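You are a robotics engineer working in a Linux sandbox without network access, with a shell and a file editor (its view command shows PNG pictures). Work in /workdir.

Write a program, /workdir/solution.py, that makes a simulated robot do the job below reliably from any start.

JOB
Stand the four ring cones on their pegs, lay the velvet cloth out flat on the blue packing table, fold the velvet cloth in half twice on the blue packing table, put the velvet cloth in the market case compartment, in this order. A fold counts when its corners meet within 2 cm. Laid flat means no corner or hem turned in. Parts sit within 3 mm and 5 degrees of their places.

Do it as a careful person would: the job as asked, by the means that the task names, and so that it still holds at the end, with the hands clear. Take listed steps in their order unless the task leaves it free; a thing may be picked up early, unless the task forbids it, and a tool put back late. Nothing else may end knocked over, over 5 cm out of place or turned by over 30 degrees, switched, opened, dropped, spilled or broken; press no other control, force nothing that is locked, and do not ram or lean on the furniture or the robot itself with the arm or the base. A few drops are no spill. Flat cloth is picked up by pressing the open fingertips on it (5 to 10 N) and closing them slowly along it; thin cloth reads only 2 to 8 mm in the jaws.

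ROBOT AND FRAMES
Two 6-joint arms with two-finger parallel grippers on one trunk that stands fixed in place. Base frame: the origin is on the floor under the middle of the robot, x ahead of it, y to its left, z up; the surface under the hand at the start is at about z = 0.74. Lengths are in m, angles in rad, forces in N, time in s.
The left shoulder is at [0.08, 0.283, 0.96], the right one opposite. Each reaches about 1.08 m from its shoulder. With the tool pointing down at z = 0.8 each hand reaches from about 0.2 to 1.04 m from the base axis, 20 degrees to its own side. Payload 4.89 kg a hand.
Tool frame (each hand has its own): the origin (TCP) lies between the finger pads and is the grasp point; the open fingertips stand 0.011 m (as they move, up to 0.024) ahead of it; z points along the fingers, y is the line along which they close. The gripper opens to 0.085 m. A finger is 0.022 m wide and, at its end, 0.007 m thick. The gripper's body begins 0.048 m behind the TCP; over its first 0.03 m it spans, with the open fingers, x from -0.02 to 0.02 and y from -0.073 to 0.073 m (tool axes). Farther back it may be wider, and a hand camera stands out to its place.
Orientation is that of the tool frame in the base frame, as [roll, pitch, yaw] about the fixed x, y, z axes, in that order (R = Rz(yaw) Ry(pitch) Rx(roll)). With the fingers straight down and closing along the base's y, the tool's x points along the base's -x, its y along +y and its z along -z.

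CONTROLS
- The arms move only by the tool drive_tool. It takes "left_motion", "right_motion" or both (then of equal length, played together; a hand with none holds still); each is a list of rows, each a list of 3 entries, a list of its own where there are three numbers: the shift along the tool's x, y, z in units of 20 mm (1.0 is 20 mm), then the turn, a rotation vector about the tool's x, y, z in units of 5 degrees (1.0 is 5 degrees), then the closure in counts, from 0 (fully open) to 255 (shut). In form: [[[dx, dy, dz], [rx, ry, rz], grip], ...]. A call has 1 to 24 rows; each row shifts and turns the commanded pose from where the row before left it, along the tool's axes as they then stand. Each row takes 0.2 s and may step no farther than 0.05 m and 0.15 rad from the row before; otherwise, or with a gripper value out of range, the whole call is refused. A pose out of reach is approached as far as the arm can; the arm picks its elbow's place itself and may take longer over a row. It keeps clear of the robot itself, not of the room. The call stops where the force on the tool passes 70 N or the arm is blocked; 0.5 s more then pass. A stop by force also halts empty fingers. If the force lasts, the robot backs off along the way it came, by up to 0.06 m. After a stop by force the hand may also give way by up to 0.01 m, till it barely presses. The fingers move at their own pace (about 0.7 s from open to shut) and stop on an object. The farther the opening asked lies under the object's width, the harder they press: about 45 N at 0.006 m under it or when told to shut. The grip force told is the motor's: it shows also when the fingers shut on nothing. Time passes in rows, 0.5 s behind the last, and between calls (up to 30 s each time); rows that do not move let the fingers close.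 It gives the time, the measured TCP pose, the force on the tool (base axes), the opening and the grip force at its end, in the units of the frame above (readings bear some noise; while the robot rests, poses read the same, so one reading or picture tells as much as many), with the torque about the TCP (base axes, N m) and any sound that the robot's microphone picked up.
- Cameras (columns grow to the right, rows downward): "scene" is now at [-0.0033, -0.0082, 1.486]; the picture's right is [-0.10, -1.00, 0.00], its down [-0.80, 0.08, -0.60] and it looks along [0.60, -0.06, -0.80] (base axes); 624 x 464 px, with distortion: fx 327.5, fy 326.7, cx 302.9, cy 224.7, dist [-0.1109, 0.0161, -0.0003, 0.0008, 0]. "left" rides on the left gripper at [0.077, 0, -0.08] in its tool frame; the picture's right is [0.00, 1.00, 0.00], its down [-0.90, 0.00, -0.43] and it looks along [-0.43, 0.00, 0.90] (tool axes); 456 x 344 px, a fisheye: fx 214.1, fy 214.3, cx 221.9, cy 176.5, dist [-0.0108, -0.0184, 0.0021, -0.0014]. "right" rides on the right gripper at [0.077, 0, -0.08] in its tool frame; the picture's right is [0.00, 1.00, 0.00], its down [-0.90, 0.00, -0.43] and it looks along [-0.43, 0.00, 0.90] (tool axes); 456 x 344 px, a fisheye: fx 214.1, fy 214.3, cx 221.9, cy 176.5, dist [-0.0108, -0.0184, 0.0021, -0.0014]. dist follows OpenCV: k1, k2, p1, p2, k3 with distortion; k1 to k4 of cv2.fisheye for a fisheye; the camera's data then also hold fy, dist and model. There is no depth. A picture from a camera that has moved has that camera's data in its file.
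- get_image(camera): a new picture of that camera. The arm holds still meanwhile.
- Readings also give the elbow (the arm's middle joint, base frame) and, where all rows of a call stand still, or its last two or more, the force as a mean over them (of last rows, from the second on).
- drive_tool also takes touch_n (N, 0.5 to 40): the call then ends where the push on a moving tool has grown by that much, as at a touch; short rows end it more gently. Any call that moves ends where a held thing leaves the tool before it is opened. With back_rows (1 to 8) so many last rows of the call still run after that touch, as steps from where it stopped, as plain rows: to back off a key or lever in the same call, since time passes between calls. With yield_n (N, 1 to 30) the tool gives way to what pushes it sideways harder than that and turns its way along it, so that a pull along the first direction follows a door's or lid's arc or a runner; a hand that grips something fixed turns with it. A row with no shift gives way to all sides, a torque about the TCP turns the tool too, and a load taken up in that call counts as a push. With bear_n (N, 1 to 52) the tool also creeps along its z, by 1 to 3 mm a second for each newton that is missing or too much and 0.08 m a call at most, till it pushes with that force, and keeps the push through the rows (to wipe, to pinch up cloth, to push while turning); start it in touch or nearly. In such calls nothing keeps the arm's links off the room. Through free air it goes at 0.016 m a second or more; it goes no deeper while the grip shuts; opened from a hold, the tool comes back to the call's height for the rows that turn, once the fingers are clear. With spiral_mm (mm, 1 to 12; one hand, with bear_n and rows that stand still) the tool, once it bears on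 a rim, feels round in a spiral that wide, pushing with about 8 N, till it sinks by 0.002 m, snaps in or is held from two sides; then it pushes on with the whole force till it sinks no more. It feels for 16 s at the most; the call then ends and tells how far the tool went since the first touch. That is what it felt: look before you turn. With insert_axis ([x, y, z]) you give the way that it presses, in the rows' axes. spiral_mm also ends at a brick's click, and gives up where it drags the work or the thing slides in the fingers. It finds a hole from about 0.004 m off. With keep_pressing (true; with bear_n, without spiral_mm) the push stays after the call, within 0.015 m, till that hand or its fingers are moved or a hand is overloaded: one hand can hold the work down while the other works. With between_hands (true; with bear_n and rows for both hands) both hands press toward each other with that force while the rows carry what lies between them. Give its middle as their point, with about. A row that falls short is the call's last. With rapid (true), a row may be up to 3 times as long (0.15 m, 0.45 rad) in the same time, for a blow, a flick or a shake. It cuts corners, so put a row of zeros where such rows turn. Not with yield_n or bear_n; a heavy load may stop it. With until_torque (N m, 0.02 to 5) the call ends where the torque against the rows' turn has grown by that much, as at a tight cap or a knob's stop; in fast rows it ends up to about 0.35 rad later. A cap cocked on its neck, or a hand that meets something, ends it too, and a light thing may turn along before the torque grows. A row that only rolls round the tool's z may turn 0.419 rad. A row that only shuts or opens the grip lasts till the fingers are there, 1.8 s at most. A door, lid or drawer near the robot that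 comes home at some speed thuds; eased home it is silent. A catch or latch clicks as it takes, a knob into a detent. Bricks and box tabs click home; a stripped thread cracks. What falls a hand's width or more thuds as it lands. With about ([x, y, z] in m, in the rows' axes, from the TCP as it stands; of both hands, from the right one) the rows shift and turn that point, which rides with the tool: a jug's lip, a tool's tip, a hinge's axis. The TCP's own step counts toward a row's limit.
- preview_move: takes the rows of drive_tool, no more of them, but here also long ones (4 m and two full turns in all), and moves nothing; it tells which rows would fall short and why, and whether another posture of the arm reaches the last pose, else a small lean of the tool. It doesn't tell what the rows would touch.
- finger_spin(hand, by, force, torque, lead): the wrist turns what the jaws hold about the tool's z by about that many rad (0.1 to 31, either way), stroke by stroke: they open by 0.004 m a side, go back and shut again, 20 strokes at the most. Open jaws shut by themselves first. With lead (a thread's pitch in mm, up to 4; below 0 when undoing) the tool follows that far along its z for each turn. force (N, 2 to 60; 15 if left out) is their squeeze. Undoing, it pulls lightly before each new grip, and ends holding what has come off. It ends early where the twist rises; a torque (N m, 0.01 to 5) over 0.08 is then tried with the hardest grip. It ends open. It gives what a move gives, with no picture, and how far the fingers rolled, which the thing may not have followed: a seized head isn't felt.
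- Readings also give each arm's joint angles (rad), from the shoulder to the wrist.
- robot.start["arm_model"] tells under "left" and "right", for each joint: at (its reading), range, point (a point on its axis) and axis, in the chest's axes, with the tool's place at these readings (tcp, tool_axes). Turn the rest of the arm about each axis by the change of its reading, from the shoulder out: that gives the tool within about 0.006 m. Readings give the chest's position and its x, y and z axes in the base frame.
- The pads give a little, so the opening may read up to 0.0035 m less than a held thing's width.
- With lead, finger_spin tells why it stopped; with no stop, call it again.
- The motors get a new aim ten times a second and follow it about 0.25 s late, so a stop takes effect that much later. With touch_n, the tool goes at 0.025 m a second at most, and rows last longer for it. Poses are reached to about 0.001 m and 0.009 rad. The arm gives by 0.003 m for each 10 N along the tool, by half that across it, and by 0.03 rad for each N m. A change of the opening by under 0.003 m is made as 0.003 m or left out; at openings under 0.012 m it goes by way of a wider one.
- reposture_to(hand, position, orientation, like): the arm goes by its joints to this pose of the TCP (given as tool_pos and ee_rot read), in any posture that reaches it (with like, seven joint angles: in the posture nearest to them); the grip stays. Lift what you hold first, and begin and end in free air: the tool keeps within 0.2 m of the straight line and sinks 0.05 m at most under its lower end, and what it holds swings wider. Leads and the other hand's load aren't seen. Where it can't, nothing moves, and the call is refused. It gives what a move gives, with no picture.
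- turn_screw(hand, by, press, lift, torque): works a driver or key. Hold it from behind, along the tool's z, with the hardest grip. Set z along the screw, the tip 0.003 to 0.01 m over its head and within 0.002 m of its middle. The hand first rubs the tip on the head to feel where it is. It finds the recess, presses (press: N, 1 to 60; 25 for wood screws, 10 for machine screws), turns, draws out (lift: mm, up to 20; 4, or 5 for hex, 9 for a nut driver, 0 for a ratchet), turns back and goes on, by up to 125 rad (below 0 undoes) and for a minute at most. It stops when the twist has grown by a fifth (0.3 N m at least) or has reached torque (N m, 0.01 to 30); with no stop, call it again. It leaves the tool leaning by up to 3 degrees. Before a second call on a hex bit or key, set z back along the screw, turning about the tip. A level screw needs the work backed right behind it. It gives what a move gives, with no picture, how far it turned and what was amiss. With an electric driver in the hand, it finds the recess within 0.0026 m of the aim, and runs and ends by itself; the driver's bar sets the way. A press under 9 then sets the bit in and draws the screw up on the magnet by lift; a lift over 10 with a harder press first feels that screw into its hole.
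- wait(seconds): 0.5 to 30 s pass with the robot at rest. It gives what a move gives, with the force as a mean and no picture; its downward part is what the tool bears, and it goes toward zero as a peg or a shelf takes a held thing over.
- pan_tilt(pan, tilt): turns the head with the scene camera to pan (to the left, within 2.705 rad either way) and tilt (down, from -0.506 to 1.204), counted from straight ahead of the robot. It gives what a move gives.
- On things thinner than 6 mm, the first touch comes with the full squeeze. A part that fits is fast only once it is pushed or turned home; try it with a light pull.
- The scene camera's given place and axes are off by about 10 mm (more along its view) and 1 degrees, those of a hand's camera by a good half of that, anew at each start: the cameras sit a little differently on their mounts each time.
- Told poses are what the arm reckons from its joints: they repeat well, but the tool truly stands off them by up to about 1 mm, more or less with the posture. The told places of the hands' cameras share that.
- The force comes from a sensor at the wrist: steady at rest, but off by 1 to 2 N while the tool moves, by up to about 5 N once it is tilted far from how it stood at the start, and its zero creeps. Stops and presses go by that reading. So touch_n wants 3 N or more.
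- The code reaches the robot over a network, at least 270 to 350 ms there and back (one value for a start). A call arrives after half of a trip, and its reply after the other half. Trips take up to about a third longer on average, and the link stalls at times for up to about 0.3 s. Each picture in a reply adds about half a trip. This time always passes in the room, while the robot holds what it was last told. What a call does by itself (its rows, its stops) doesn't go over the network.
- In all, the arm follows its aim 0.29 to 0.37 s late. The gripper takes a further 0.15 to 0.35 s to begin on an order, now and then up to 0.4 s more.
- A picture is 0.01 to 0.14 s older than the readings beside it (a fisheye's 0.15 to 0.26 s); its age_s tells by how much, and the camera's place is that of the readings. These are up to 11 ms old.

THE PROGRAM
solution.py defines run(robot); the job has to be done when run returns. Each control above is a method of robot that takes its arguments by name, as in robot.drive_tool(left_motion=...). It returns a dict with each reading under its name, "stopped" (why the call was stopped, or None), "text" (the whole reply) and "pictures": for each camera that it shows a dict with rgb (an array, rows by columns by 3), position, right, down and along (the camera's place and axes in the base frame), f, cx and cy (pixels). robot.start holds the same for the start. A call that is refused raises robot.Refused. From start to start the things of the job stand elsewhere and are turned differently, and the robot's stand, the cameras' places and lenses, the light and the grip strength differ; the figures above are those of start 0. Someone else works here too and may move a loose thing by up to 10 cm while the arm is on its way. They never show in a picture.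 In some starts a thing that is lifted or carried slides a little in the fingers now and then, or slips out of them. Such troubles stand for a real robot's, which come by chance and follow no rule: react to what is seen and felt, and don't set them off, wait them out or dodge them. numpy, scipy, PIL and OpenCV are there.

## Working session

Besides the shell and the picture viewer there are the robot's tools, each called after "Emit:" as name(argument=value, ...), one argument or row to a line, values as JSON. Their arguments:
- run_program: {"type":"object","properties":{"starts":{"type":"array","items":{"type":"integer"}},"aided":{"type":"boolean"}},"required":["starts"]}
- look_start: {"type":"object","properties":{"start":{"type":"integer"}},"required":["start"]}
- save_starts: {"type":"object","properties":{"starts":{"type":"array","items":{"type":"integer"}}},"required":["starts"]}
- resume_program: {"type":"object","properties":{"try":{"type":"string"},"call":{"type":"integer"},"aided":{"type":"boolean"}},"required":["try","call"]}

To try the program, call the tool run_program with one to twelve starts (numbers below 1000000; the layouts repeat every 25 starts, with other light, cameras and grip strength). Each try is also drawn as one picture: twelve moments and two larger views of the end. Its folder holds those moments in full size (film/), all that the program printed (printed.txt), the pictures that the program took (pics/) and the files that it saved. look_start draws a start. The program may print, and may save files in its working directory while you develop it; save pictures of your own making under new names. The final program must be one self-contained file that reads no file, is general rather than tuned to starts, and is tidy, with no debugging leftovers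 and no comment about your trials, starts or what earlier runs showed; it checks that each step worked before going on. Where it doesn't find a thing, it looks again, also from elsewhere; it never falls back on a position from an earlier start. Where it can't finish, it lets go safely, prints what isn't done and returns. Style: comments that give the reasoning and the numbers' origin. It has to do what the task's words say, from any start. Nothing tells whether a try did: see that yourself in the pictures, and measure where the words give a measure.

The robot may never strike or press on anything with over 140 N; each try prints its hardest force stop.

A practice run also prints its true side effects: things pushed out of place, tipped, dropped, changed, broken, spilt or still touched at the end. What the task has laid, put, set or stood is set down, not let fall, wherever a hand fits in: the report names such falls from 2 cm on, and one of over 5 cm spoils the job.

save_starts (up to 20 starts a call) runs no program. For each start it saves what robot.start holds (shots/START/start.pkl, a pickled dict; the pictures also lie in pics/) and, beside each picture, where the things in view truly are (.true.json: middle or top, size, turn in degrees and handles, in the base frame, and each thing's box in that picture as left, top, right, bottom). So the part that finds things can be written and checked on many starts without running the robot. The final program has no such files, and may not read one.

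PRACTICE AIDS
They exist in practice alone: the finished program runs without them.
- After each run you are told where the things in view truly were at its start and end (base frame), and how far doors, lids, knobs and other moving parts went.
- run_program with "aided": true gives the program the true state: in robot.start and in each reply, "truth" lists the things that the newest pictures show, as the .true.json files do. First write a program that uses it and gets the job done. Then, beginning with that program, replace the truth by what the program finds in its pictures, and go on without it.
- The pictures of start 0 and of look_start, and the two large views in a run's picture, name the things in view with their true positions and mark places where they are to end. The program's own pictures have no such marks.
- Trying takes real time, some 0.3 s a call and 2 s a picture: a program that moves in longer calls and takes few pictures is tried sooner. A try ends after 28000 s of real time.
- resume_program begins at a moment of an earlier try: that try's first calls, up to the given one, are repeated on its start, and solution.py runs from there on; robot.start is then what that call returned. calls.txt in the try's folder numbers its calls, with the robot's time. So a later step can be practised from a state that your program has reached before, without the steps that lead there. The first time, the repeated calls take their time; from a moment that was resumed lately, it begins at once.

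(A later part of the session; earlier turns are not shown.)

```bash
cd /workdir && cat src/c_job.py src/z_run.py
```

```text
# ---------------------------------------------------------------- the job
class Bench:
    """What is known of the table and the case, and the moves that all steps share."""
    TRAVEL_Z = 0.95          # fingertips 0.1 above the cones' tips
    # Out of the left arm's way, over the right arm's own column and well off the wall.
    PARKED = Pose(np.array([0.28, -0.27, 1.05]), down(np.pi / 4), OPEN)

    def __init__(self, robot):
        self.robot, self.arms = robot, Arms(robot)
        self.mount = np.zeros(6)
        self.table = self.case = None

    def travel(self, **goals):
        """Bring hands to their poses; all but a small step goes over what stands on the table."""
        here = {hand: self.arms.pose(hand) for hand in goals}
        ways = {hand: [goal] for hand, goal in goals.items()}
        if any(np.linalg.norm((goal.p - here[hand].p)[:2]) > 0.03 or goal.R[:, 0] @ here[hand].R[:, 0] < 0.9
               for hand, goal in goals.items()):
            for poses in (goals, here):
                if any(pose.p[2] < self.TRAVEL_Z for pose in poses.values()):
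                    ways = {hand: [self.overhead(hand, poses[hand])] + way for hand, way in ways.items()}
        self.arms.move(ways, step=0.05)

    def overhead(self, hand, pose):
        """The pose at travelling height, drawn toward the shoulder as far as reach demands."""
        inward = unit(at_height(ARM_BASE[hand] - pose.p, 0))
        for back in np.arange(0, 0.2, 0.01):
            above = pose._replace(p=at_height(pose.p + back * inward, max(pose.p[2], self.TRAVEL_Z)))
            if reaches(hand, above):
                break
        return above

    def park_right(self):
        self.travel(right=self.PARKED)

    def picture(self):
        hand = self.arms.pose("left")._replace(width=self.arms.opening("left"))
        return View(self.robot.get_image(camera="left")["pictures"]["left"], hand, self.mount)

    def look(self, eye, yaw, pitch=0.0, width=OPEN):
        """A picture from `eye`, straight down or pitched toward `yaw`. The hand hides what lies
        more than some 15 degrees toward `yaw`, so the eye belongs on that side of a thing."""
        inward = unit(at_height(ARM_BASE["left"] - eye, 0))
        for back in np.arange(0, 0.4, 0.01):
            for twist in (0.0, -0.2, -0.4):
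                R = down(yaw + twist, pitch - CAMERA_PITCH)
                pose = Pose(eye + back * inward - R @ CAMERA_AT, R, width)
                if reaches("left", pose):
                    self.travel(left=pose)
                    return self.picture()
        raise Mishap("no place to look from")

    def look_from_front(self, x, y, height, width=OPEN):
        return self.look(self.table.point(x, y, TOP + height), self.table.heading + np.pi / 2, width=width)

    def set_up(self):
        """Find the table and the case, and learn how the camera really sits on the hand."""
        self.park_right()
        # From 0.45 m up the fisheye takes in about 1.2 m of the room ahead of the robot.
        for x, y, yaw in ((0.55, 0.2, 2.3), (0.6, 0.1, -0.5), (0.45, 0.4, 1.5), (0.5, -0.05, 0.5)):
            view = self.look(np.array([x, y, TOP + 0.45]), yaw)
            self.table = find_table(view)
            case = self.table and find_case(view, self.table)
            if case and self.calibrate(view, case):
                return
        raise Unfinished("the table and the case weren't found")

    def calibrate(self, overview, case):
        """Views from opposite sides, near and far, upright and pitched tell a shift of the camera
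        from a turn of it, and both from the case's own place."""
        views = [overview]
        for side, offset, height, pitch in ((np.pi / 2, 0.07, 0.25, 0.0), (0.0, -0.05, 0.22, CAMERA_PITCH),
                                            (-np.pi / 2, -0.03, 0.2, CAMERA_PITCH), (-np.pi / 2, 0.07, 0.3, 0.0)):
            yaw = case.heading + side
            views.append(self.look(case.point(0, 0, TOP + height) + offset * level(yaw), yaw, pitch))
        case, mount = fit_case(views, case, np.zeros(6))
        if case is None:
            return False
        self.case, self.mount = case, mount
        self.table = fit_table(views, self.table)
        return self.table is not None

    def find_case_again(self, width=OPEN):
        """Measure the case anew, since it is loose; returns the picture."""
        x = self.table.local(self.case.origin)[0]
        for shift, height in ((0.03, 0.3), (0.0, 0.42), (-0.15, 0.42), (0.15, 0.42)):
            view = self.look_from_front(x + shift, -0.03, height, width)
            case = find_case(view, self.table, self.case.heading)
            case = case and fit_case([view], case)[0]
            if case:
                self.case = case
                return view
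        raise Unfinished("the case wasn't found again")

    def case_is_in_place(self):
        """Whether a picture from where the hand is shows the case's walls where they were."""
        case = fit_case([self.picture()], self.case, agreeing=15)[0]
        return case is not None and np.linalg.norm(peg_places(case) - peg_places(self.case), axis=1).max() < 0.005

    def in_case(self, point):
        return bool(np.all(np.abs(self.case.local(point)) < np.array([CASE_LENGTH, CASE_WIDTH]) / 2))

    def seated_cones(self):
        return [Cone(peg, UP) for peg in peg_places(self.case)]

    def near_wall(self):
        """How far along the table the case begins."""
        return self.table.local(self.case.point(-CASE_LENGTH / 2, np.array([-1, 1]) * CASE_WIDTH / 2))[:, 0].min()

    def slide_case(self, goal):
        """Slide the case along the table till it begins at `goal`. Both open fingertips bear on its
        end wall, from outside or from inside, and so keep it from turning."""
        for _ in range(4):
            shift = goal - self.near_wall()
            if abs(shift) < 0.008:
                return
            way = np.sign(shift) * self.table.x
            face = -CASE_LENGTH / 2 + (-FINGER_HALF_WIDTH if shift > 0 else WALL + FINGER_HALF_WIDTH)
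            touch = self.case.point(face, 0, TOP + 0.02 + TIP_OPEN)
            start, end = (Pose(touch + way * along, down(self.case.heading), OPEN) for along in (-0.007, abs(shift)))
            self.travel(left=raised(start, 0.045))
            if self.arms.move({"left": [start]}, step=0.01, touch_n=6) is None:
                self.arms.move({"left": [end]}, step=0.012)
                self.arms.move({"left": [end._replace(p=end.p - 0.01 * way)]})
                self.case = Frame(*(self.case.origin + abs(shift) * way)[:2], self.case.heading)
            self.find_case_again()
        raise Mishap("the case didn't slide to its place")

    def find_board(self):
        for x, y in ((0.4, -0.22), (0.25, -0.2), (0.55, -0.25)):
            board = find_board(self.look_from_front(x, y, 0.33), self.table)
            if board:
                return board
        return None

    def slide_board(self, board, shift):
        """Take the board's near end by its edges and slide it; returns where it is then."""
        width = BOARD_WIDTH + 0.016
        grip = Pose(board.point(0.03 - BOARD_LENGTH / 2, 0, TOP + 0.001 + tip_length(BOARD_WIDTH)),
                    down(board.heading), width)
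        self.travel(left=raised(grip, 0.03))
        if self.arms.move({"left": [grip]}, step=0.01, touch_n=5):
            raise Mishap("the fingers met something beside the board")
        self.arms.hold(["left"], SHUT)
        if abs(self.arms.opening("left") - BOARD_WIDTH) > 0.006:
            raise Mishap("the jaws didn't close on the board")
        self.arms.move({"left": [Pose(grip.p + shift, grip.R)]}, step=0.015)
        self.arms.hold(["left"], width)
        return Frame(*(board.origin + shift)[:2], board.heading)

    def obstacles(self, cones=()):
        """The case's walls and pegs, the given cones and the room's wall, as balls (x, y, z, radius)."""
        long, short = np.linspace(-0.137, 0.137, 56), np.linspace(-0.107, 0.107, 44)
        z = TOP + CASE_HEIGHT - WALL / 2
        walls = ([self.case.point(long, np.full(56, y), z) for y in (short[0], short[-1])]
                 + [self.case.point(np.full(44, x), short, z) for x in (long[0], DIVIDER_X, long[-1])])
        balls = [np.c_[points, np.full(len(points), WALL / 2)] for points in walls]
        balls.append(np.c_[peg_places(self.case) + (PEG_HEIGHT - 0.005) * UP, np.full(4, 0.005)])
        heights = np.linspace(0.008, CONE_HEIGHT - 0.004, 10)
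        for cone in cones:
            balls.append(np.c_[cone.foot + heights[:, None] * cone.axis, np.interp(heights, *CONE_PROFILE.T) + 0.001])
        x, z = np.meshgrid(np.arange(0, 1.0, 0.04), TOP + np.arange(0, 0.4, 0.04))
        balls.append(np.c_[self.table.point(x.ravel(), -Table.DEPTH - 0.1, z.ravel()), np.full(x.size, 0.09)])
        return np.vstack(balls)

    def off_the_wall(self, hand, pose):
        """The right arm's forearm and elbow run 0.19 m outside its wrist, along the room's wall."""
        wrist = pose.p - TOOL_LENGTH * pose.R[:, 2]
        return hand == "left" or self.table.local(wrist)[1] > 0.19 - Table.DEPTH - RIM

    def free_hands(self):
        """After a mishap: open both hands where they are and draw them up."""
        def draw_up():
            self.arms.move({hand: [self.overhead(hand, self.arms.pose(hand))] for hand in HANDS})

        def let_go():
            self.arms.play({hand: [(np.zeros(3), np.zeros(3), max(0.046, min(OPEN, self.arms.opening(hand) + 0.012)))]
                            for hand in HANDS})

        for action in (let_go, draw_up, self.park_right):
            for _ in range(3):      # a loss from the fingers stops the next call as well
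                try:
                    action()
                    break
                except Mishap:
                    continue


def run(robot):
    bench = Bench(robot)
    bench.set_up()
    ConeWork(bench).run()
    ClothWork(bench).run()
```

```bash
cd /workdir && cat src/cc_cones.py
```

```text
# `pose` is where the open hand goes; `held` is the same with the cone midway between the jaws.
Grip = namedtuple("Grip", "pose held across")


def worth(room):
    """More than 12 mm of room is of no use; less than the pictures' 3 mm of error is a risk."""
    return 0.3 * min(room, 0.012) + 3 * min(room - 0.003, 0.0)


def drawn_back(pose, by):
    return pose._replace(p=pose.p - by * pose.R[:, 2])


class ConeWork:
    """Step one: the four cones onto the pegs."""
    # Where on a cone the pads may begin, and its width there; then the gaps between the open jaws
    # and the cone. The last number of each is its cost, in the units of worth().
    ZONES = ((0.012, 0.030, 0.0), (0.0355, 0.024, 0.004), (0.050, 0.0166, 0.006))
    GAPS = ((0.008, 0.008, 0.0), (0.004, 0.004, 0.002), (0.001, 0.008, 0.005), (0.008, 0.001, 0.005))
    APPROACH = 0.08          # from this far back the fingertips are above all cones
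    SLIDE = 0.022            # a cone may slide 20 mm down in the jaws before their opening tells

    def __init__(self, bench):
        self.bench, self.arms = bench, bench.arms
        self.failed = []     # the poses of grips that came to nothing

    def run(self):
        for attempt in range(24):
            try:
                filled, empty, loose = self.survey()
                if not empty:
                    return
                # Clear the case first; then the cone at the bay's end leaves the others out of its way.
                cone = max(loose, key=lambda cone: (self.bench.in_case(cone.foot), cone.foot @ self.bench.case.x))
                others = filled + [other for other in loose if other is not cone]
                if cone.axis[2] < 1 or any(np.linalg.norm(pose.p - cone.foot) < 0.08 for pose in self.failed):
                    cone = self.look_closely(cone, others, attempt)
                if cone.axis[2] < 1:
                    self.stand_up(cone, others)
                else:
                    self.put_on_peg(cone, empty[0], others)
            except Mishap as mishap:
                print("cones, trying again:", mishap)
                self.bench.free_hands()
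        raise Unfinished("not all cones are on their pegs")

    def survey(self):
        """The cones that sit on pegs, the empty pegs, and the cones found elsewhere."""
        bench = self.bench
        views = [bench.find_case_again()]
        x = bench.table.local(bench.case.origin)[0]
        finder = ConeFinder(views, bench.table)
        pegs = peg_places(bench.case)
        seated = [finder.seated(peg) for peg in pegs]
        filled = [Cone(peg, UP) for peg, taken in zip(pegs, seated) if taken]
        empty = [peg for peg, taken in zip(pegs, seated) if not taken]
        if not empty:
            return filled, empty, []
        for places in ([(x, -0.3)], [(x - 0.25, -0.1), (x - 0.25, -0.3)], [(x + 0.3, -0.05), (x + 0.25, -0.25)],
                       [(x + 0.1, -0.1), (x - 0.1, -0.1)]):
            views += [bench.look_from_front(*place, 0.3) for place in places]
            finder = ConeFinder(views[-2:], bench.table)
            for cone in filled:
                finder.claim(cone)
            loose = finder.loose(len(empty))
            if loose:
                return filled, empty, loose
        raise Mishap("a cone wasn't found")

    def look_closely(self, cone, others, attempt):
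        """A cone's attitude from two near views, other ones each time; one alone can't tell its height."""
        middle = cone.foot + 0.02 * cone.axis
        x, y = self.bench.table.local(middle)
        dx, dy, _ = 0.05 * level(0.6 * np.sin(2 * attempt))
        finder = ConeFinder([self.bench.look_from_front(x + side * dx, y + side * dy + 0.02, 0.22) for side in (1, -1)],
                            self.bench.table)
        for other in others:
            finder.claim(other)
        near = finder.fit(middle, np.radians(10), cone)
        if finder.support(near)[0] < 0.45:
            raise Mishap("a cone is no longer where it was")
        return near

    def attitudes(self, cone):
        """The hand's attitudes that close across the cone and lean by 42 degrees at most, with their
        costs. A fallen cone can be stood up at once if the hand comes from its tip's side, within 60
        degrees, with the camera on that side too."""
        upright = cone.axis[2] == 1
        side = unit(cone_circles(cone)[0, 0] - cone.foot)
        for roll, swing in itertools.product(range(0, 360, 10), range(-40, 41, 4) if upright else range(-174, 180, 12)):
            y = turn(cone.axis * np.radians(roll)) @ side
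            z = turn(y * np.radians(swing)) @ -cone.axis
            R = np.column_stack([np.cross(y, z), y, z])
            lean = np.arccos(min(1.0, -z[2]))
            cost = 0.001 * (1 + R[:, 0] @ self.bench.case.y) + (0.03 if upright else 0.003) * lean
            if lean < np.radians(42):
                yield cost + 0.007 * (not self.can_raise(cone, R)), R

    @staticmethod
    def can_raise(cone, R):
        return -R[:, 2] @ cone.axis > (0.49 if R[:, 0] @ cone.axis > 0 else 0.75)

    def best_grip(self, cone, others):
        obstacles = self.bench.obstacles(others)
        floor = max(TOP, cone_circles(cone)[..., 2].min())
        options = [(cost + zone[2] + gaps[2], R, zone, gaps) for cost, R in self.attitudes(cone)
                   for zone in self.ZONES for gaps in self.GAPS]
        best, best_score = None, -np.inf
        for cost, R, (begin, across, _), (one, other, _) in sorted(options, key=lambda option: option[0]):
            if worth(1.0) - cost < best_score:
                break
            # The fingertips pass the cone's axis by 12 mm, as far as the floor lets them.
            along = begin + 0.012 * abs(R[:, 2] @ cone.axis) + FINGER_HALF_WIDTH * abs(R[:, 0] @ cone.axis)
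            tips, width = cone.foot + along * cone.axis + 0.012 * R[:, 2], across + one + other
            lowest = tips[2] - FINGER_HALF_WIDTH * abs(R[2, 0]) - (width / 2 + 0.007) * abs(R[2, 1])
            short = max(0.0, floor + 0.002 - lowest) / -R[2, 2]
            held = drawn_back(Pose(tips, R, width), TIP_SHUT + short)
            pose = held._replace(p=held.p + (one - other) / 2 * R[:, 1])
            if short > 0.009 or not reaches("left", raised(pose, 0.11)) or not reaches("left", pose):
                continue
            alike = sum(np.linalg.norm(pose.p - old.p) < 0.012 and abs(R[:, 1] @ old.R[:, 1]) > 0.9 for old in self.failed)
            room = min(clearance(drawn_back(pose, back), obstacles) for back in (0.0, 0.02, 0.045))
            score = worth(room) - cost - 0.5 * short - 0.012 * alike
            if score > best_score:
                best, best_score = Grip(pose, held, across), score
        if best is None:
            raise Unfinished("a cone is out of reach")
        return best

    def best_place(self, cone, grip, middles, rise, others):
        """The hand's pose that brings the middle of the cone's thick part to one of `middles`, with
        its axis at the angle `rise` above the level."""
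        obstacles = self.bench.obstacles(others)
        across = grip.held.R[:, 1]
        held = np.column_stack([cone.axis, across, np.cross(cone.axis, across)])
        options = []
        for middle, heading, side in itertools.product(middles, np.radians(np.arange(0, 360, 10)), (1, -1)):
            axis, y = np.cos(rise) * level(heading) + np.sin(rise) * UP, side * level(heading + np.pi / 2)
            Q = np.column_stack([axis, y, np.cross(axis, y)]) @ held.T
            pose = Pose(middle + Q @ (grip.held.p - cone.foot - 0.02 * cone.axis), Q @ grip.held.R, grip.across + 0.012)
            if pose.R[2, 2] < -0.4 and all(reaches("left", raised(pose, up)) for up in (0.0, 0.12)):
                turned = np.linalg.norm(attitude("left", pose) - attitude("left", grip.held))
                # Leaning across the arm's plane keeps the wrist's joints off the table.
                options.append((worth(clearance(pose, obstacles)) - 0.01 * pose.R[2, 2] - 0.0003 * turned
                                - 0.003 * abs(pose.R[:, 2] @ level(azimuth("left", pose)))
                                - 0.002 * axis @ self.bench.case.x, pose))
        if not options:
            self.failed.append(grip.pose)
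            raise Mishap("the cone can't be set down from this grip")
        return max(options, key=lambda option: option[0])[1]

    def take(self, grip):
        """Come down on a cone by feel, close, and make sure that it is in the jaws."""
        arms = self.arms
        arms.move({"left": [drawn_back(grip.pose, self.APPROACH - 0.01)]})
        touched = arms.move({"left": [grip.pose]}, step=0.01, touch_n=6)
        if np.linalg.norm(arms.pose("left").p - grip.pose.p) < 0.006:
            arms.move({"left": [drawn_back(arms.pose("left"), 0.002 if touched else 0.0)._replace(width=grip.across)]})
            arms.hold(["left"], SHUT)
            if abs(arms.opening("left") - grip.across) < (0.004 if grip.across > 0.025 else 0.008):
                return
            arms.hold(["left"], grip.pose.width)
        self.failed.append(grip.pose)
        arms.move({"left": [drawn_back(grip.pose, self.APPROACH)]}, step=0.02)
        raise Mishap("the jaws didn't get round a cone")

    def put_down(self, place):
        """Lower by feel from above `place`, and let go slowly."""
        self.arms.move({"left": [raised(place, -0.008)._replace(width=None)]}, step=0.005, touch_n=3)
        self.arms.hold(["left"], place.width, rows=4)
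        self.arms.move({"left": [drawn_back(self.arms.pose("left"), self.APPROACH)]}, step=0.02)

    @staticmethod
    def crowded(route, others, near):
        points = np.vstack([np.linspace(a, b, 30) for a, b in zip(route, route[1:])])
        return any(np.linalg.norm((points - other.foot)[:, :2], axis=1).min() < near for other in others)

    def put_on_peg(self, cone, peg, others):
        bench, arms = self.bench, self.arms
        grip = self.best_grip(cone, others)
        seat = self.best_place(cone, grip, [peg + 0.02 * UP], np.pi / 2, others)
        bench.travel(left=drawn_back(grip.pose, self.APPROACH))
        finder = ConeFinder([bench.picture()], bench.table)
        near = finder.upright(cone.foot)
        if np.linalg.norm(near.foot - cone.foot) > 0.01 or finder.support(near)[0] < 0.5:
            self.failed.append(grip.pose)
            raise Mishap("a cone is no longer where it was")
        grip = Grip(*(pose._replace(p=pose.p + near.foot - cone.foot) for pose in grip[:2]), grip.across)
        self.take(grip)

        # Low over the case's walls, so that a cone that slips has only a short fall, and into the
        # bay from the compartment, clear of the cones that are there.
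        before = seat._replace(p=seat.p - 0.065 * bench.case.x)
        over = BOARD_HEIGHT + CONE_HEIGHT if self.crowded([grip.pose.p, before.p, seat.p], others, 0.046) else CASE_HEIGHT

        def carry(*poses):
            slid = 0.014 * (arms.opening("left") < grip.across - 0.004)
            z = TOP + over + self.SLIDE + slid + grip.held.p[2] - cone.foot[2]
            arms.move({"left": [Pose(at_height(pose.p, z), pose.R) for pose in poses]}, step=0.03)
            return slid

        carry(grip.pose)
        carry(grip.pose, before)
        if bench.case_is_in_place():
            slid = carry(before, seat)
            if self.seat(seat, PEG_HEIGHT + self.SLIDE + slid):
                arms.hold(["left"], seat.width)
                arms.move({"left": [drawn_back(arms.pose("left"), self.APPROACH)]}, step=0.03)
                return
            carry(seat)
        carry(before, grip.pose)
        self.put_down(grip.pose)
        raise Mishap("a cone didn't find its peg")

    def seat(self, seat, above):
        """Lower by feel, push gently so that the peg's point guides the cone, and only then feel
        round. A cone can only have slid down in the jaws, so at full depth it is on its peg."""
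        arms = self.arms
        upward = seat.R.T @ UP

        def is_down():
            return arms.pose("left").p[2] < seat.p[2] + 0.006

        # The jaws centre the cone along their own line; across it the pictures' error remains.
        for aside in (0.0, 0.003, -0.003):
            goal = Pose(seat.p + aside * unit(at_height(seat.R[:, 0], 0)), seat.R)
            arms.move({"left": [Pose(at_height(p, seat.p[2] + above), seat.R) for p in (arms.pose("left").p, goal.p)]})
            arms.move({"left": [raised(goal, -0.003)]}, step=0.005, touch_n=4)
            if not is_down():
                arms.hold(["left"], rows=12, bear_n=6, insert_axis=(-upward).tolist())
            if is_down():
                return True
            felt = arms.hold(["left"], rows=3, bear_n=8, spiral_mm=4, insert_axis=(-upward).tolist())
            if is_down() or "sank" in (felt or ""):
                return True
        return False

    def stand_up(self, cone, others):
        """Bring a fallen cone into the empty compartment, whose walls keep it from rolling away.
        Stand it up there if the grip allows; else lay it down, to be taken anew."""
        bench, arms = self.bench, self.arms
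        grip = self.best_grip(cone, others)
        # The last 8 degrees are left to the cone, which rights itself from 30.
        rise, height = (np.radians(82), 0.022) if self.can_raise(cone, grip.pose.R) else (0.0, CONE_RADIUS)
        spots = [bench.case.point(COMPARTMENT_X + x, y, TOP + WALL + height) for x in (-0.02, 0.02) for y in (0, -0.04, 0.04)]
        spots = [spot for spot in spots if not self.crowded([spot, spot], others, 0.06)] or spots
        place = self.best_place(cone, grip, spots, rise, others)
        bench.travel(left=drawn_back(grip.pose, self.APPROACH))
        self.take(grip)
        over = BOARD_HEIGHT + CONE_HEIGHT if self.crowded([grip.pose.p, place.p], others, 0.09) else CASE_HEIGHT
        z = TOP + over + 0.07           # the cone's far end swings this far below the hand at most
        arms.move({"left": [Pose(at_height(pose.p, z), pose.R) for pose in (grip.pose, place)]
                   + [raised(place, self.SLIDE)._replace(width=None)]}, step=0.03)
        self.put_down(place)
```

```bash
cd /workdir && cat src/d_cloth.py
```

```text
class ClothMoves:
    """The ways of handling the cloth that the steps below are made of."""
    PRESS, STEADY = 7, 4           # within the 5 to 10 N that pick up cloth; enough to drag it
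    LAYER = 0.003                  # height that each layer adds
    EMPTY = 0.0012                 # jaws that read less hold nothing; two layers read 0.0024

    def __init__(self, bench):
        self.bench, self.arms, self.table = bench, bench.arms, bench.table
        self.seen = None

    def expect(self, x, y):
        """Say round which place on the table the next look should search first."""
        self.seen = Cloth(self.table.point(x + np.array([-1, 1, 1, -1, -1]) * 0.1, y + np.array([-1, -1, 1, 1, -1]) * 0.1))

    def find(self, z=TOP + LAYER, aside=0.0):
        """The cloth's whole outline: from above its last place, else from farther off."""
        for wide in ((0.55, 0.0), (0.2, 0.0), (0.55, -0.2), (0.75, 0.0), (0.2, -0.2)):
            for near in (True, False):
                if near and self.seen is None:
                    continue
                place = (*wide, 0.42)
                if near:
                    x, y = self.table.local(self.seen.points).T
                    place = ((x.min() + x.max()) / 2 + aside, y.max(), 0.33)
                view = self.bench.look_from_front(*place)
                self.seen, whole = find_cloth(view, self.table, z)
                if whole and (near or wide[0] == 0.2):
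                    return self.seen
        raise Unfinished("the cloth wasn't found")

    def make_sure(self, cloth, near):
        if not cloth.agrees_with(self.bench.picture(), near):
            raise Mishap("the cloth is no longer where it was")

    def handy(self, p, yaw):
        """Of the two upright attitudes that close across `yaw`, the one easier on the left wrist."""
        plane = azimuth("left", Pose(p, down(yaw)))
        return yaw if abs(wrap(yaw - plane)) < np.pi / 2 else yaw + np.pi

    def pinch(self, cloth, poses, rows):
        """Press the hands on the cloth and close them. Quick fingers would pull it askew."""
        arms, hands = self.arms, list(poses)
        self.bench.travel(**{hand: raised(pose, 0.06) for hand, pose in poses.items()})
        self.make_sure(cloth, poses["left"].p)
        arms.move({hand: [raised(pose, 0.004)] for hand, pose in poses.items()}, step=0.02)
        arms.hold(hands, rows=8, bear_n=self.PRESS)
        arms.hold(hands, 0.011, rows=rows, bear_n=self.PRESS)
        arms.hold(hands, SHUT, rows=2)       # shutting under the press would give a weak grip
        if min(arms.opening(hand) for hand in hands) < self.EMPTY:
            raise Mishap("a hand has no cloth")

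    def pair(self):
        """The middle between the hands, and the way from the right hand to the left."""
        left, right = (self.arms.pose(hand).p for hand in HANDS)
        return (left + right) / 2, at_height(left - right, 0)

    def carry(self, across, way, **options):
        """Lead the hands' middle through the points of `way`, as one body whose line from the right
        hand to the left lies along `across`."""
        middle, span = self.pair()
        Q = turn(UP * wrap(heading_of(across) - heading_of(span)))
        poses = {hand: self.arms.pose(hand) for hand in HANDS}
        self.arms.move({hand: [Pose(p + Q @ (pose.p - middle), Q @ pose.R) for p in way]
                        for hand, pose in poses.items()}, **options)

    def drag(self, cloth, grip, axis, layers, way):
        """Press the open left hand on the cloth at `grip`, with its fingertips in line with `axis`.
        Slide the cloth through the points of `way`; on the first leg that axis comes to point to
        the table's front. Velvet slides more easily on the table than on itself, so folds stay."""
        arms = self.arms
        yaw = heading_of(axis) - np.pi / 2
        start = Pose(at_height(grip, TOP + TIP_OPEN + layers * self.LAYER), down(yaw), OPEN)
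        self.bench.travel(left=raised(start, 0.06))
        self.make_sure(cloth, grip + 0.07 * np.cross(UP, axis))
        arms.move({"left": [start]}, step=0.015)
        arms.hold(["left"], rows=5, bear_n=self.STEADY)
        z = arms.pose("left").p[2]
        arms.move({"left": [Pose(at_height(p, z), down(self.table.heading)) for p in way]},
                  step=0.012, bear_n=self.STEADY)
        arms.lift(["left"], 0.05, step=0.02)

    def edgewise(self, frame, x, y, z, pitch, width=None):
        """The hand with its fingertips at a place in `frame`, pointing to the rear and `pitch`
        degrees down, and its jaws one above the other."""
        rear = frame.heading - np.pi / 2
        R = down(frame.heading, np.radians(90 - pitch), rear)
        return Pose(frame.point(x, y, TOP + z) - TIP_SHUT * R[:, 2], R, width)

    def set_down(self):
        """After a mishap, lay down what a hand still holds instead of letting it fall."""
        arms, table = self.arms, self.table
        for _ in range(3):
            try:
                holding = [hand for hand in HANDS if arms.width[hand] < 0.002 and arms.opening(hand) > self.EMPTY]
                if holding:
                    middle = np.mean([arms.pose(hand).p for hand in HANDS], axis=0)
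                    over = table.point(*self.FLAT_AT, middle[2])
                    way = [over, at_height(over + 0.3 * (middle[2] - TOP) * table.y, TOP + 0.04)]
                    if len(holding) == 2:
                        self.carry(self.pair()[1], way, step=0.03)
                break
            except Mishap:
                continue
        self.bench.free_hands()


class ClothWork(ClothMoves):
    """Steps two to four: lay the cloth out, fold it twice, put it into the compartment.

    The cloth is laid out in the table's near corner, the only part that both hands reach well. The
    case and the cones' board are slid aside for that, and back at the end. The table's front edge
    serves twice: cloth that is drawn on over it comes to lie straight, and cloth that juts out over
    it can be taken by its faces, with all its layers and without a crease."""
    FLAT_AT = (0.162, -0.168)      # middle of the laid-out cloth, 15 and 20 mm inside the edges
    # Nearer than this along the front edge, a level left hand would bring its wrist into the trunk.
    EDGE_X = 0.5
    JUT, BITE = 0.03, 0.026        # one juts out with 12 mm of droop; the other leaves 4 mm to the edge
    # The case begins this far along the table while the heap, just beyond it, is picked up; and
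    # this far, clear of the folded cloth at the edge, from then on.
    CASE_FIRST, CASE_LATER = 0.29, 0.605
    # At a corner both fingertips just land on the cloth, so that they take no other layer with it.
    CORNER_INSIDE, CORNER_WIDTH = 0.022, 0.046
    RIDGE = (0.03, 0.05, 6)

    def __init__(self, bench):
        super().__init__(bench)
        self.case_home = self.board_home = None

    def run(self):
        self.case_home = self.bench.near_wall()
        self.lay_flat()
        self.first_fold(self.find())
        self.second_fold(self.find(TOP + 2 * self.LAYER))
        self.stow(self.find(TOP + 3 * self.LAYER))
        self.tidy()
        self.find()

    def lay_flat(self):
        strokes = 0
        for _ in range(24):
            try:
                cloth = self.find()
                points, outward, short = cloth.shortfalls(CLOTH_SIDE, CLOTH_SIDE)
                if self.table.local(cloth.points)[:, 1].max() > RIM / 2:
                    self.draw_on()
                    strokes = 0
                elif cloth.area < 0.85 * CLOTH_SIDE ** 2 or (strokes >= 4 and short.max() > 0.014):
                    self.drape(cloth)
                elif strokes == 0:
                    # Pinching creases a corner, and a curl of 45 degrees hardly shows from above.
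                    for side in (1, -1):
                        front = np.argmax(points @ (side * self.table.x + self.table.y))
                        self.smooth(points[front], outward[front], short[front])
                    strokes = 1
                elif short.max() > 0.014:
                    worst = np.argmax(short)
                    self.smooth(points[worst], outward[worst], short[worst])
                    strokes += 1
                else:
                    return
            except Mishap as mishap:
                print("laying out, trying again:", mishap)
                self.set_down()
        raise Unfinished("the cloth isn't laid flat")

    def smooth(self, point, outward, short):
        """Stroke outward, just clear of the cloth, so as to turn back what is turned over; a flap
        reaches twice as far in as the outline stays behind. Pressing alone leaves the crease in the
        velvet, so the fingers then raise a low ridge, which bends it the other way, and undo it."""
        width = 0.044
        R = down(self.handy(point, heading_of(outward) + np.pi / 2))
        start, end = (fingertips_at(point - (inside + width / 2) * outward + self.LAYER * UP, R, width)
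                      for inside in (2 * max(short, 0.007) + 0.03, 0.0105))
        self.bench.travel(left=raised(start, 0.03))
        self.arms.move({"left": [start, end]}, step=0.008)
        self.arms.hold(["left"], rows=6, bear_n=5)
        for opening in (0.026, width):
            self.arms.hold(["left"], opening, rows=4, bear_n=5)
        self.arms.lift(["left"], 0.04, step=0.02)

    def free_corners(self, cloth):
        """Two corners that may share a hem, the one for the left hand first. A bump of the heap
        looks like a corner too, but moves against the table when seen from elsewhere."""
        other = self.find(aside=0.2 if self.table.local(cloth.middle)[0] < 0.45 else -0.2).corners()
        scored = []
        for corner in cloth.corners():
            moved = min((np.linalg.norm(corner.point - twin.point) for twin in other), default=1.0)
            scored.append((abs(corner.angle - np.pi / 2) + min(1.0, moved / 0.012) ** 2, corner))
        pairs = []
        for (doubt, left), (other_doubt, right) in itertools.permutations(scored, 2):
            span = np.linalg.norm(left.point - right.point)
            if 0.15 < span < CLOTH_SIDE + 0.01 and (left.point - right.point) @ level(1.2) > 0:
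                pairs.append((doubt + other_doubt - 2 * span, left, right))
        return [pair[1:] for pair in sorted(pairs, key=lambda pair: pair[0])]

    def corner_pinch(self, hand, corner, obstacles):
        """The best pose for pinching a corner, or None. The hand leans only about the line of its
        jaws, so that both fingertips press; closing along the corner's diagonal is the cleanest."""
        spot = at_height(corner.point + self.CORNER_INSIDE * corner.inward, TOP)
        options = []
        for yaw in np.radians(np.arange(0, 360, 6)):
            for lean in np.arange(0, 0.7, 0.02):
                pose = fingertips_at(spot, down(yaw, lean), self.CORNER_WIDTH)
                if reaches(hand, pose) and reaches(hand, raised(pose, 0.06)):
                    room = min(clearance(raised(pose, up), obstacles) for up in (0.002, 0.05))
                    if room > -0.003 and self.bench.off_the_wall(hand, pose):
                        turned = abs(wrap(yaw - azimuth(hand, pose)))
                        options.append((40 * min(room, 0.015) + 0.3 * abs(pose.R[:, 1] @ corner.inward)
                                        - lean - 0.1 * turned, pose))
                    break
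        return max(options, key=lambda option: option[0])[1] if options else None

    def drape(self, cloth):
        """Lift the cloth by two corners so that it hangs open, and lay it over the front edge. The
        pinched corners are let go beyond the edge, where they fall open by themselves."""
        bench, arms, table = self.bench, self.arms, self.table
        if table.local(cloth.middle)[0] > bench.near_wall():
            bench.slide_case(self.CASE_FIRST)
            cloth = self.find()
        else:
            self.make_room()
        obstacles = bench.obstacles(bench.seated_cones())
        for corners in self.free_corners(cloth):
            left = self.corner_pinch("left", corners[0], obstacles)
            right = left and self.corner_pinch("right", corners[1], np.vstack([obstacles, hand_balls(left)]))
            if right:
                break
        else:
            raise Mishap("no two corners are within reach")
        self.pinch(cloth, {"left": left, "right": right}, 4)

        middle, span = self.pair()
        yaws = {hand: attitude(hand, arms.pose(hand))[2] for hand in HANDS}
        # Once the cloth hangs, each corner is turned as it would lie in the flat cloth: with its
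        # diagonal 45 degrees off the hem, to the side where the rest of the cloth lay.
        body = np.sign(np.cross(span, cloth.middle - middle)[2]) * np.pi / 4
        twists = {"left": wrap(heading_of(-span) - body - heading_of(corners[0].inward)),
                  "right": wrap(heading_of(span) + body - heading_of(corners[1].inward))}

        def held(p, across, spread, twisted=True):
            swing = wrap(heading_of(across) - heading_of(span))
            return [leaning(hand, p + side * spread / 2 * unit(across), yaws[hand] + swing + twisted * twists[hand])
                    for hand, side in zip(HANDS, (1, -1))]

        def lead(pairs, **options):
            return arms.move(dict(zip(HANDS, zip(*pairs))), **options)

        start = min(np.linalg.norm(span), 0.2)       # each pinch takes up to 40 mm of the hem
        x = min(self.FLAT_AT[0], bench.near_wall() - 0.165)
        over = table.point(x, -0.28, 1.13)           # the hanging cloth clears the cones
        toward = at_height(over - middle, 0)
        rise = [at_height(middle + min(1.0, drawn / np.linalg.norm(toward)) * toward, z)
                for drawn, z in ((0.012, 0.83), (0.07, 0.98), (0.17, 1.12))]
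        lead([held(p, span, start, p is rise[-1]) for p in rise], step=0.03)
        lead([held(over, table.x, start)], step=0.03)
        lead([held(over, table.x, CLOTH_SIDE - 0.04)], step=0.002, touch_n=6)
        spread = np.linalg.norm(self.pair()[1])
        self.hanging()
        way = [table.point(x, y, z) for y, z in ((-0.3, 1.03), (-0.22, 0.985), (-0.1, 0.89), (0.0, 0.8), (0.045, 0.772))]
        lead([held(p, table.x, spread) for p in way], step=0.03)
        arms.hold(HANDS, 0.05)
        arms.lift(HANDS, 0.1, step=0.03)
        bench.park_right()
        self.expect(x, -0.1)

    def hanging(self):
        pass

    def make_room(self):
        bench = self.bench
        bench.slide_case(self.CASE_LATER)
        board = bench.find_board()
        if board is None:
            return
        ends = np.meshgrid(np.linspace(-1, 1, 26) * BOARD_LENGTH / 2, np.array([-1, 1]) * BOARD_WIDTH / 2)
        x, y = self.table.local(board.point(*ends)).reshape(-1, 2).T
        shift = self.FLAT_AT[0] + CLOTH_SIDE / 2 + 0.01 - x[y > self.FLAT_AT[1] - CLOTH_SIDE / 2 - 0.01].min(initial=1.0)
        if shift > 0:
            self.board_home = self.board_home or board
            bench.slide_board(board, (shift + 0.015) * self.table.x)

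    def draw_on(self):
        """Two shut hands press on the rear corners and draw the hanging part onto the table."""
        bench, arms, table = self.bench, self.arms, self.table
        self.make_room()
        cloth = self.find()
        left, right = (cloth.points[np.argmax(cloth.points @ (side * table.x - table.y))] for side in (1, -1))
        across = unit(left - right)
        inward = 0.02 * np.cross(UP, across)
        heading = heading_of(across)
        poses = {"left": fingertips_at(left - 0.03 * across + inward, down(heading - np.pi / 2), SHUT),
                 "right": fingertips_at(right + 0.03 * across + inward, down(heading), SHUT)}
        bench.travel(**{hand: raised(pose, 0.04) for hand, pose in poses.items()})
        arms.move({hand: [raised(pose, 0.002)] for hand, pose in poses.items()}, step=0.015)
        arms.hold(HANDS, rows=5, bear_n=self.STEADY)
        goal = table.point(self.FLAT_AT[0], self.FLAT_AT[1] - CLOTH_SIDE / 2 + 0.02, self.pair()[0][2])
        self.carry(table.x, [goal], step=0.012, bear_n=self.STEADY)
        arms.lift(HANDS, 0.05, step=0.02)
        bench.park_right()

    def first_fold(self, cloth):
        """Lift the cloth along its middle line, so that the halves hang together; then hang it
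        beyond the table's front edge and draw it back on."""
        arms, table = self.arms, self.table
        inside, width, rows = self.RIDGE
        a, b, c, d = cloth.hems(table.y)
        left, right = (a + d) / 2, (b + c) / 2
        across = unit(left - right)
        self.pinch(cloth, {"left": fingertips_at(left - inside * across, down(heading_of(-across)), width),
                           "right": fingertips_at(right + inside * across, down(heading_of(across)), width)}, rows)
        middle, span = self.pair()
        self.carry(span, [middle + 0.03 * UP, middle + 0.155 * UP], step=0.02)
        x = table.local(middle)[0]
        self.carry(table.x, [table.point(x, y, z) for y, z in ((0.04, 0.915), (0.04, 0.785), (0.0, 0.775), (-0.18, 0.772))],
                   step=0.02)
        # The finger that follows brushes the pinched ridge down.
        arms.hold(HANDS, 0.04)
        self.carry(table.x, [table.point(x, -0.21, z) for z in (0.782, 0.85)], step=0.02)
        self.bench.park_right()

    def take_at_edge(self, layers):
        """Close the level left hand on what juts out over the front edge. The jaws go round the
        drooping cloth, and come up to its own level as they close."""
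        arms, table = self.arms, self.table
        y, width, top = RIM + self.JUT - self.BITE, 0.04 + 0.004 * layers, layers * self.LAYER
        self.bench.travel(left=self.edgewise(table, self.EDGE_X, y + 0.02, 0.1, 70, width))
        arms.move({"left": [self.edgewise(table, self.EDGE_X, y + 0.045, top / 2 - 0.009, 5)]}, step=0.03)
        arms.move({"left": [self.edgewise(table, self.EDGE_X, y, top / 2 - 0.009, 5)]}, step=0.01, touch_n=5)
        arms.move({"left": [raised(arms.pose("left"), 0.008)._replace(width=0.014)]}, rows=4)
        arms.hold(["left"], SHUT)
        if arms.opening("left") < self.EMPTY:
            raise Mishap("the jaws missed the cloth at the edge")

    def second_fold(self, cloth):
        """Turn the folded cloth so that one end juts out, and carry that end over to the other."""
        arms, table = self.arms, self.table
        a, b, c, d = cloth.hems(table.x)
        middle, axis = (a + b + c + d) / 4, (a + b - c - d) / 2
        crease = RIM + self.JUT - np.linalg.norm(axis) / 2
        self.drag(cloth, middle, unit(axis), 2, [table.point(x, crease) for x in (table.local(middle)[0], self.EDGE_X)])
        self.expect(self.EDGE_X, crease)
        cloth = self.find(TOP + 2 * self.LAYER)
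        self.take_at_edge(2)

        def arc(degrees):       # the hand leans back as far as it can reach, up to 45 degrees
            angle, radius = np.radians(degrees), RIM + self.JUT - self.BITE - crease
            for pitch in range(min(degrees, 135), 0, -1):
                pose = self.edgewise(table, self.EDGE_X, crease + radius * np.cos(angle),
                                     2 * self.LAYER + radius * np.sin(angle), pitch)
                if reaches("left", pose):
                    return pose
            raise Mishap("the fold is out of reach")

        arms.move({"left": [arc(degrees) for degrees in range(5, 91, 5)]}, step=0.02)
        self.make_sure(cloth, table.point(self.EDGE_X - CLOTH_SIDE / 4, crease - CLOTH_SIDE / 2))
        arms.move({"left": [arc(degrees) for degrees in (*range(95, 180, 5), 178)]}, step=0.02)
        # The front finger strokes down the end that the jaws held up, and presses it.
        arms.hold(["left"], 0.024, rows=2)
        end = crease - CLOTH_SIDE / 2
        arms.move({"left": [self.edgewise(table, self.EDGE_X, end + 0.01, 0.017, 110),
                            self.edgewise(table, self.EDGE_X, end - 0.012, 0.013, 90)]}, step=0.008)
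        arms.hold(["left"], rows=5, bear_n=self.STEADY)
        arms.lift(["left"], 0.05, step=0.02)

    def stow(self, cloth):
        """Take the folded cloth by its last fold, from which all layers hang alike, and lay it
        into the compartment the same way up."""
        bench, arms, table = self.bench, self.arms, self.table
        a, b, c, d = cloth.hems(table.y)
        axis = unit(a + b - c - d)
        back = CLOTH_SIDE / 4
        self.drag(cloth, (a + b) / 2 - back * axis, axis, 4, [table.point(self.EDGE_X, RIM + self.JUT - back)])
        bench.find_case_again()
        self.take_at_edge(4)
        # From 0.18 m the hems hang 20 mm above the case's walls.
        way = [self.edgewise(table, self.EDGE_X, y, z, pitch)
               for y, z, pitch in ((0.012, 0.02, 10), (-0.02, 0.08, 50), (-0.06, 0.13, 70), (-0.07, 0.18, 75))]
        x = COMPARTMENT_X + 0.008       # toward the divider, to leave room for the fingers that pull the case
        arms.move({"left": way + [self.edgewise(bench.case, x, -0.055, 0.18, 75)]}, step=0.02)
        arms.move({"left": [self.edgewise(bench.case, x, y, z, pitch) for y, z, pitch in
                            ((-0.055, 0.14, 70), (-0.03, 0.11, 65), (0.012, 0.062, 55), (0.045, 0.02, 50))]}, step=0.012)
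        arms.hold(["left"], 0.02, rows=2)
        here = arms.pose("left")
        arms.move({"left": [Pose(here.p - back * here.R[:, 2] + up * UP, here.R) for back, up in ((0.04, 0.0), (0.05, 0.05))]},
                  step=0.01)
        self.expect(*table.local(bench.case.point(x, 0.0)))
        self.find(TOP + WALL + 3 * self.LAYER)

    def tidy(self):
        bench = self.bench
        board = self.board_home and bench.find_board()
        if board:
            bench.slide_board(board, self.board_home.origin - board.origin)
        bench.find_case_again()
        bench.slide_case(self.case_home)
        self.expect(*self.table.local(bench.case.point(COMPARTMENT_X, 0.0)))
```

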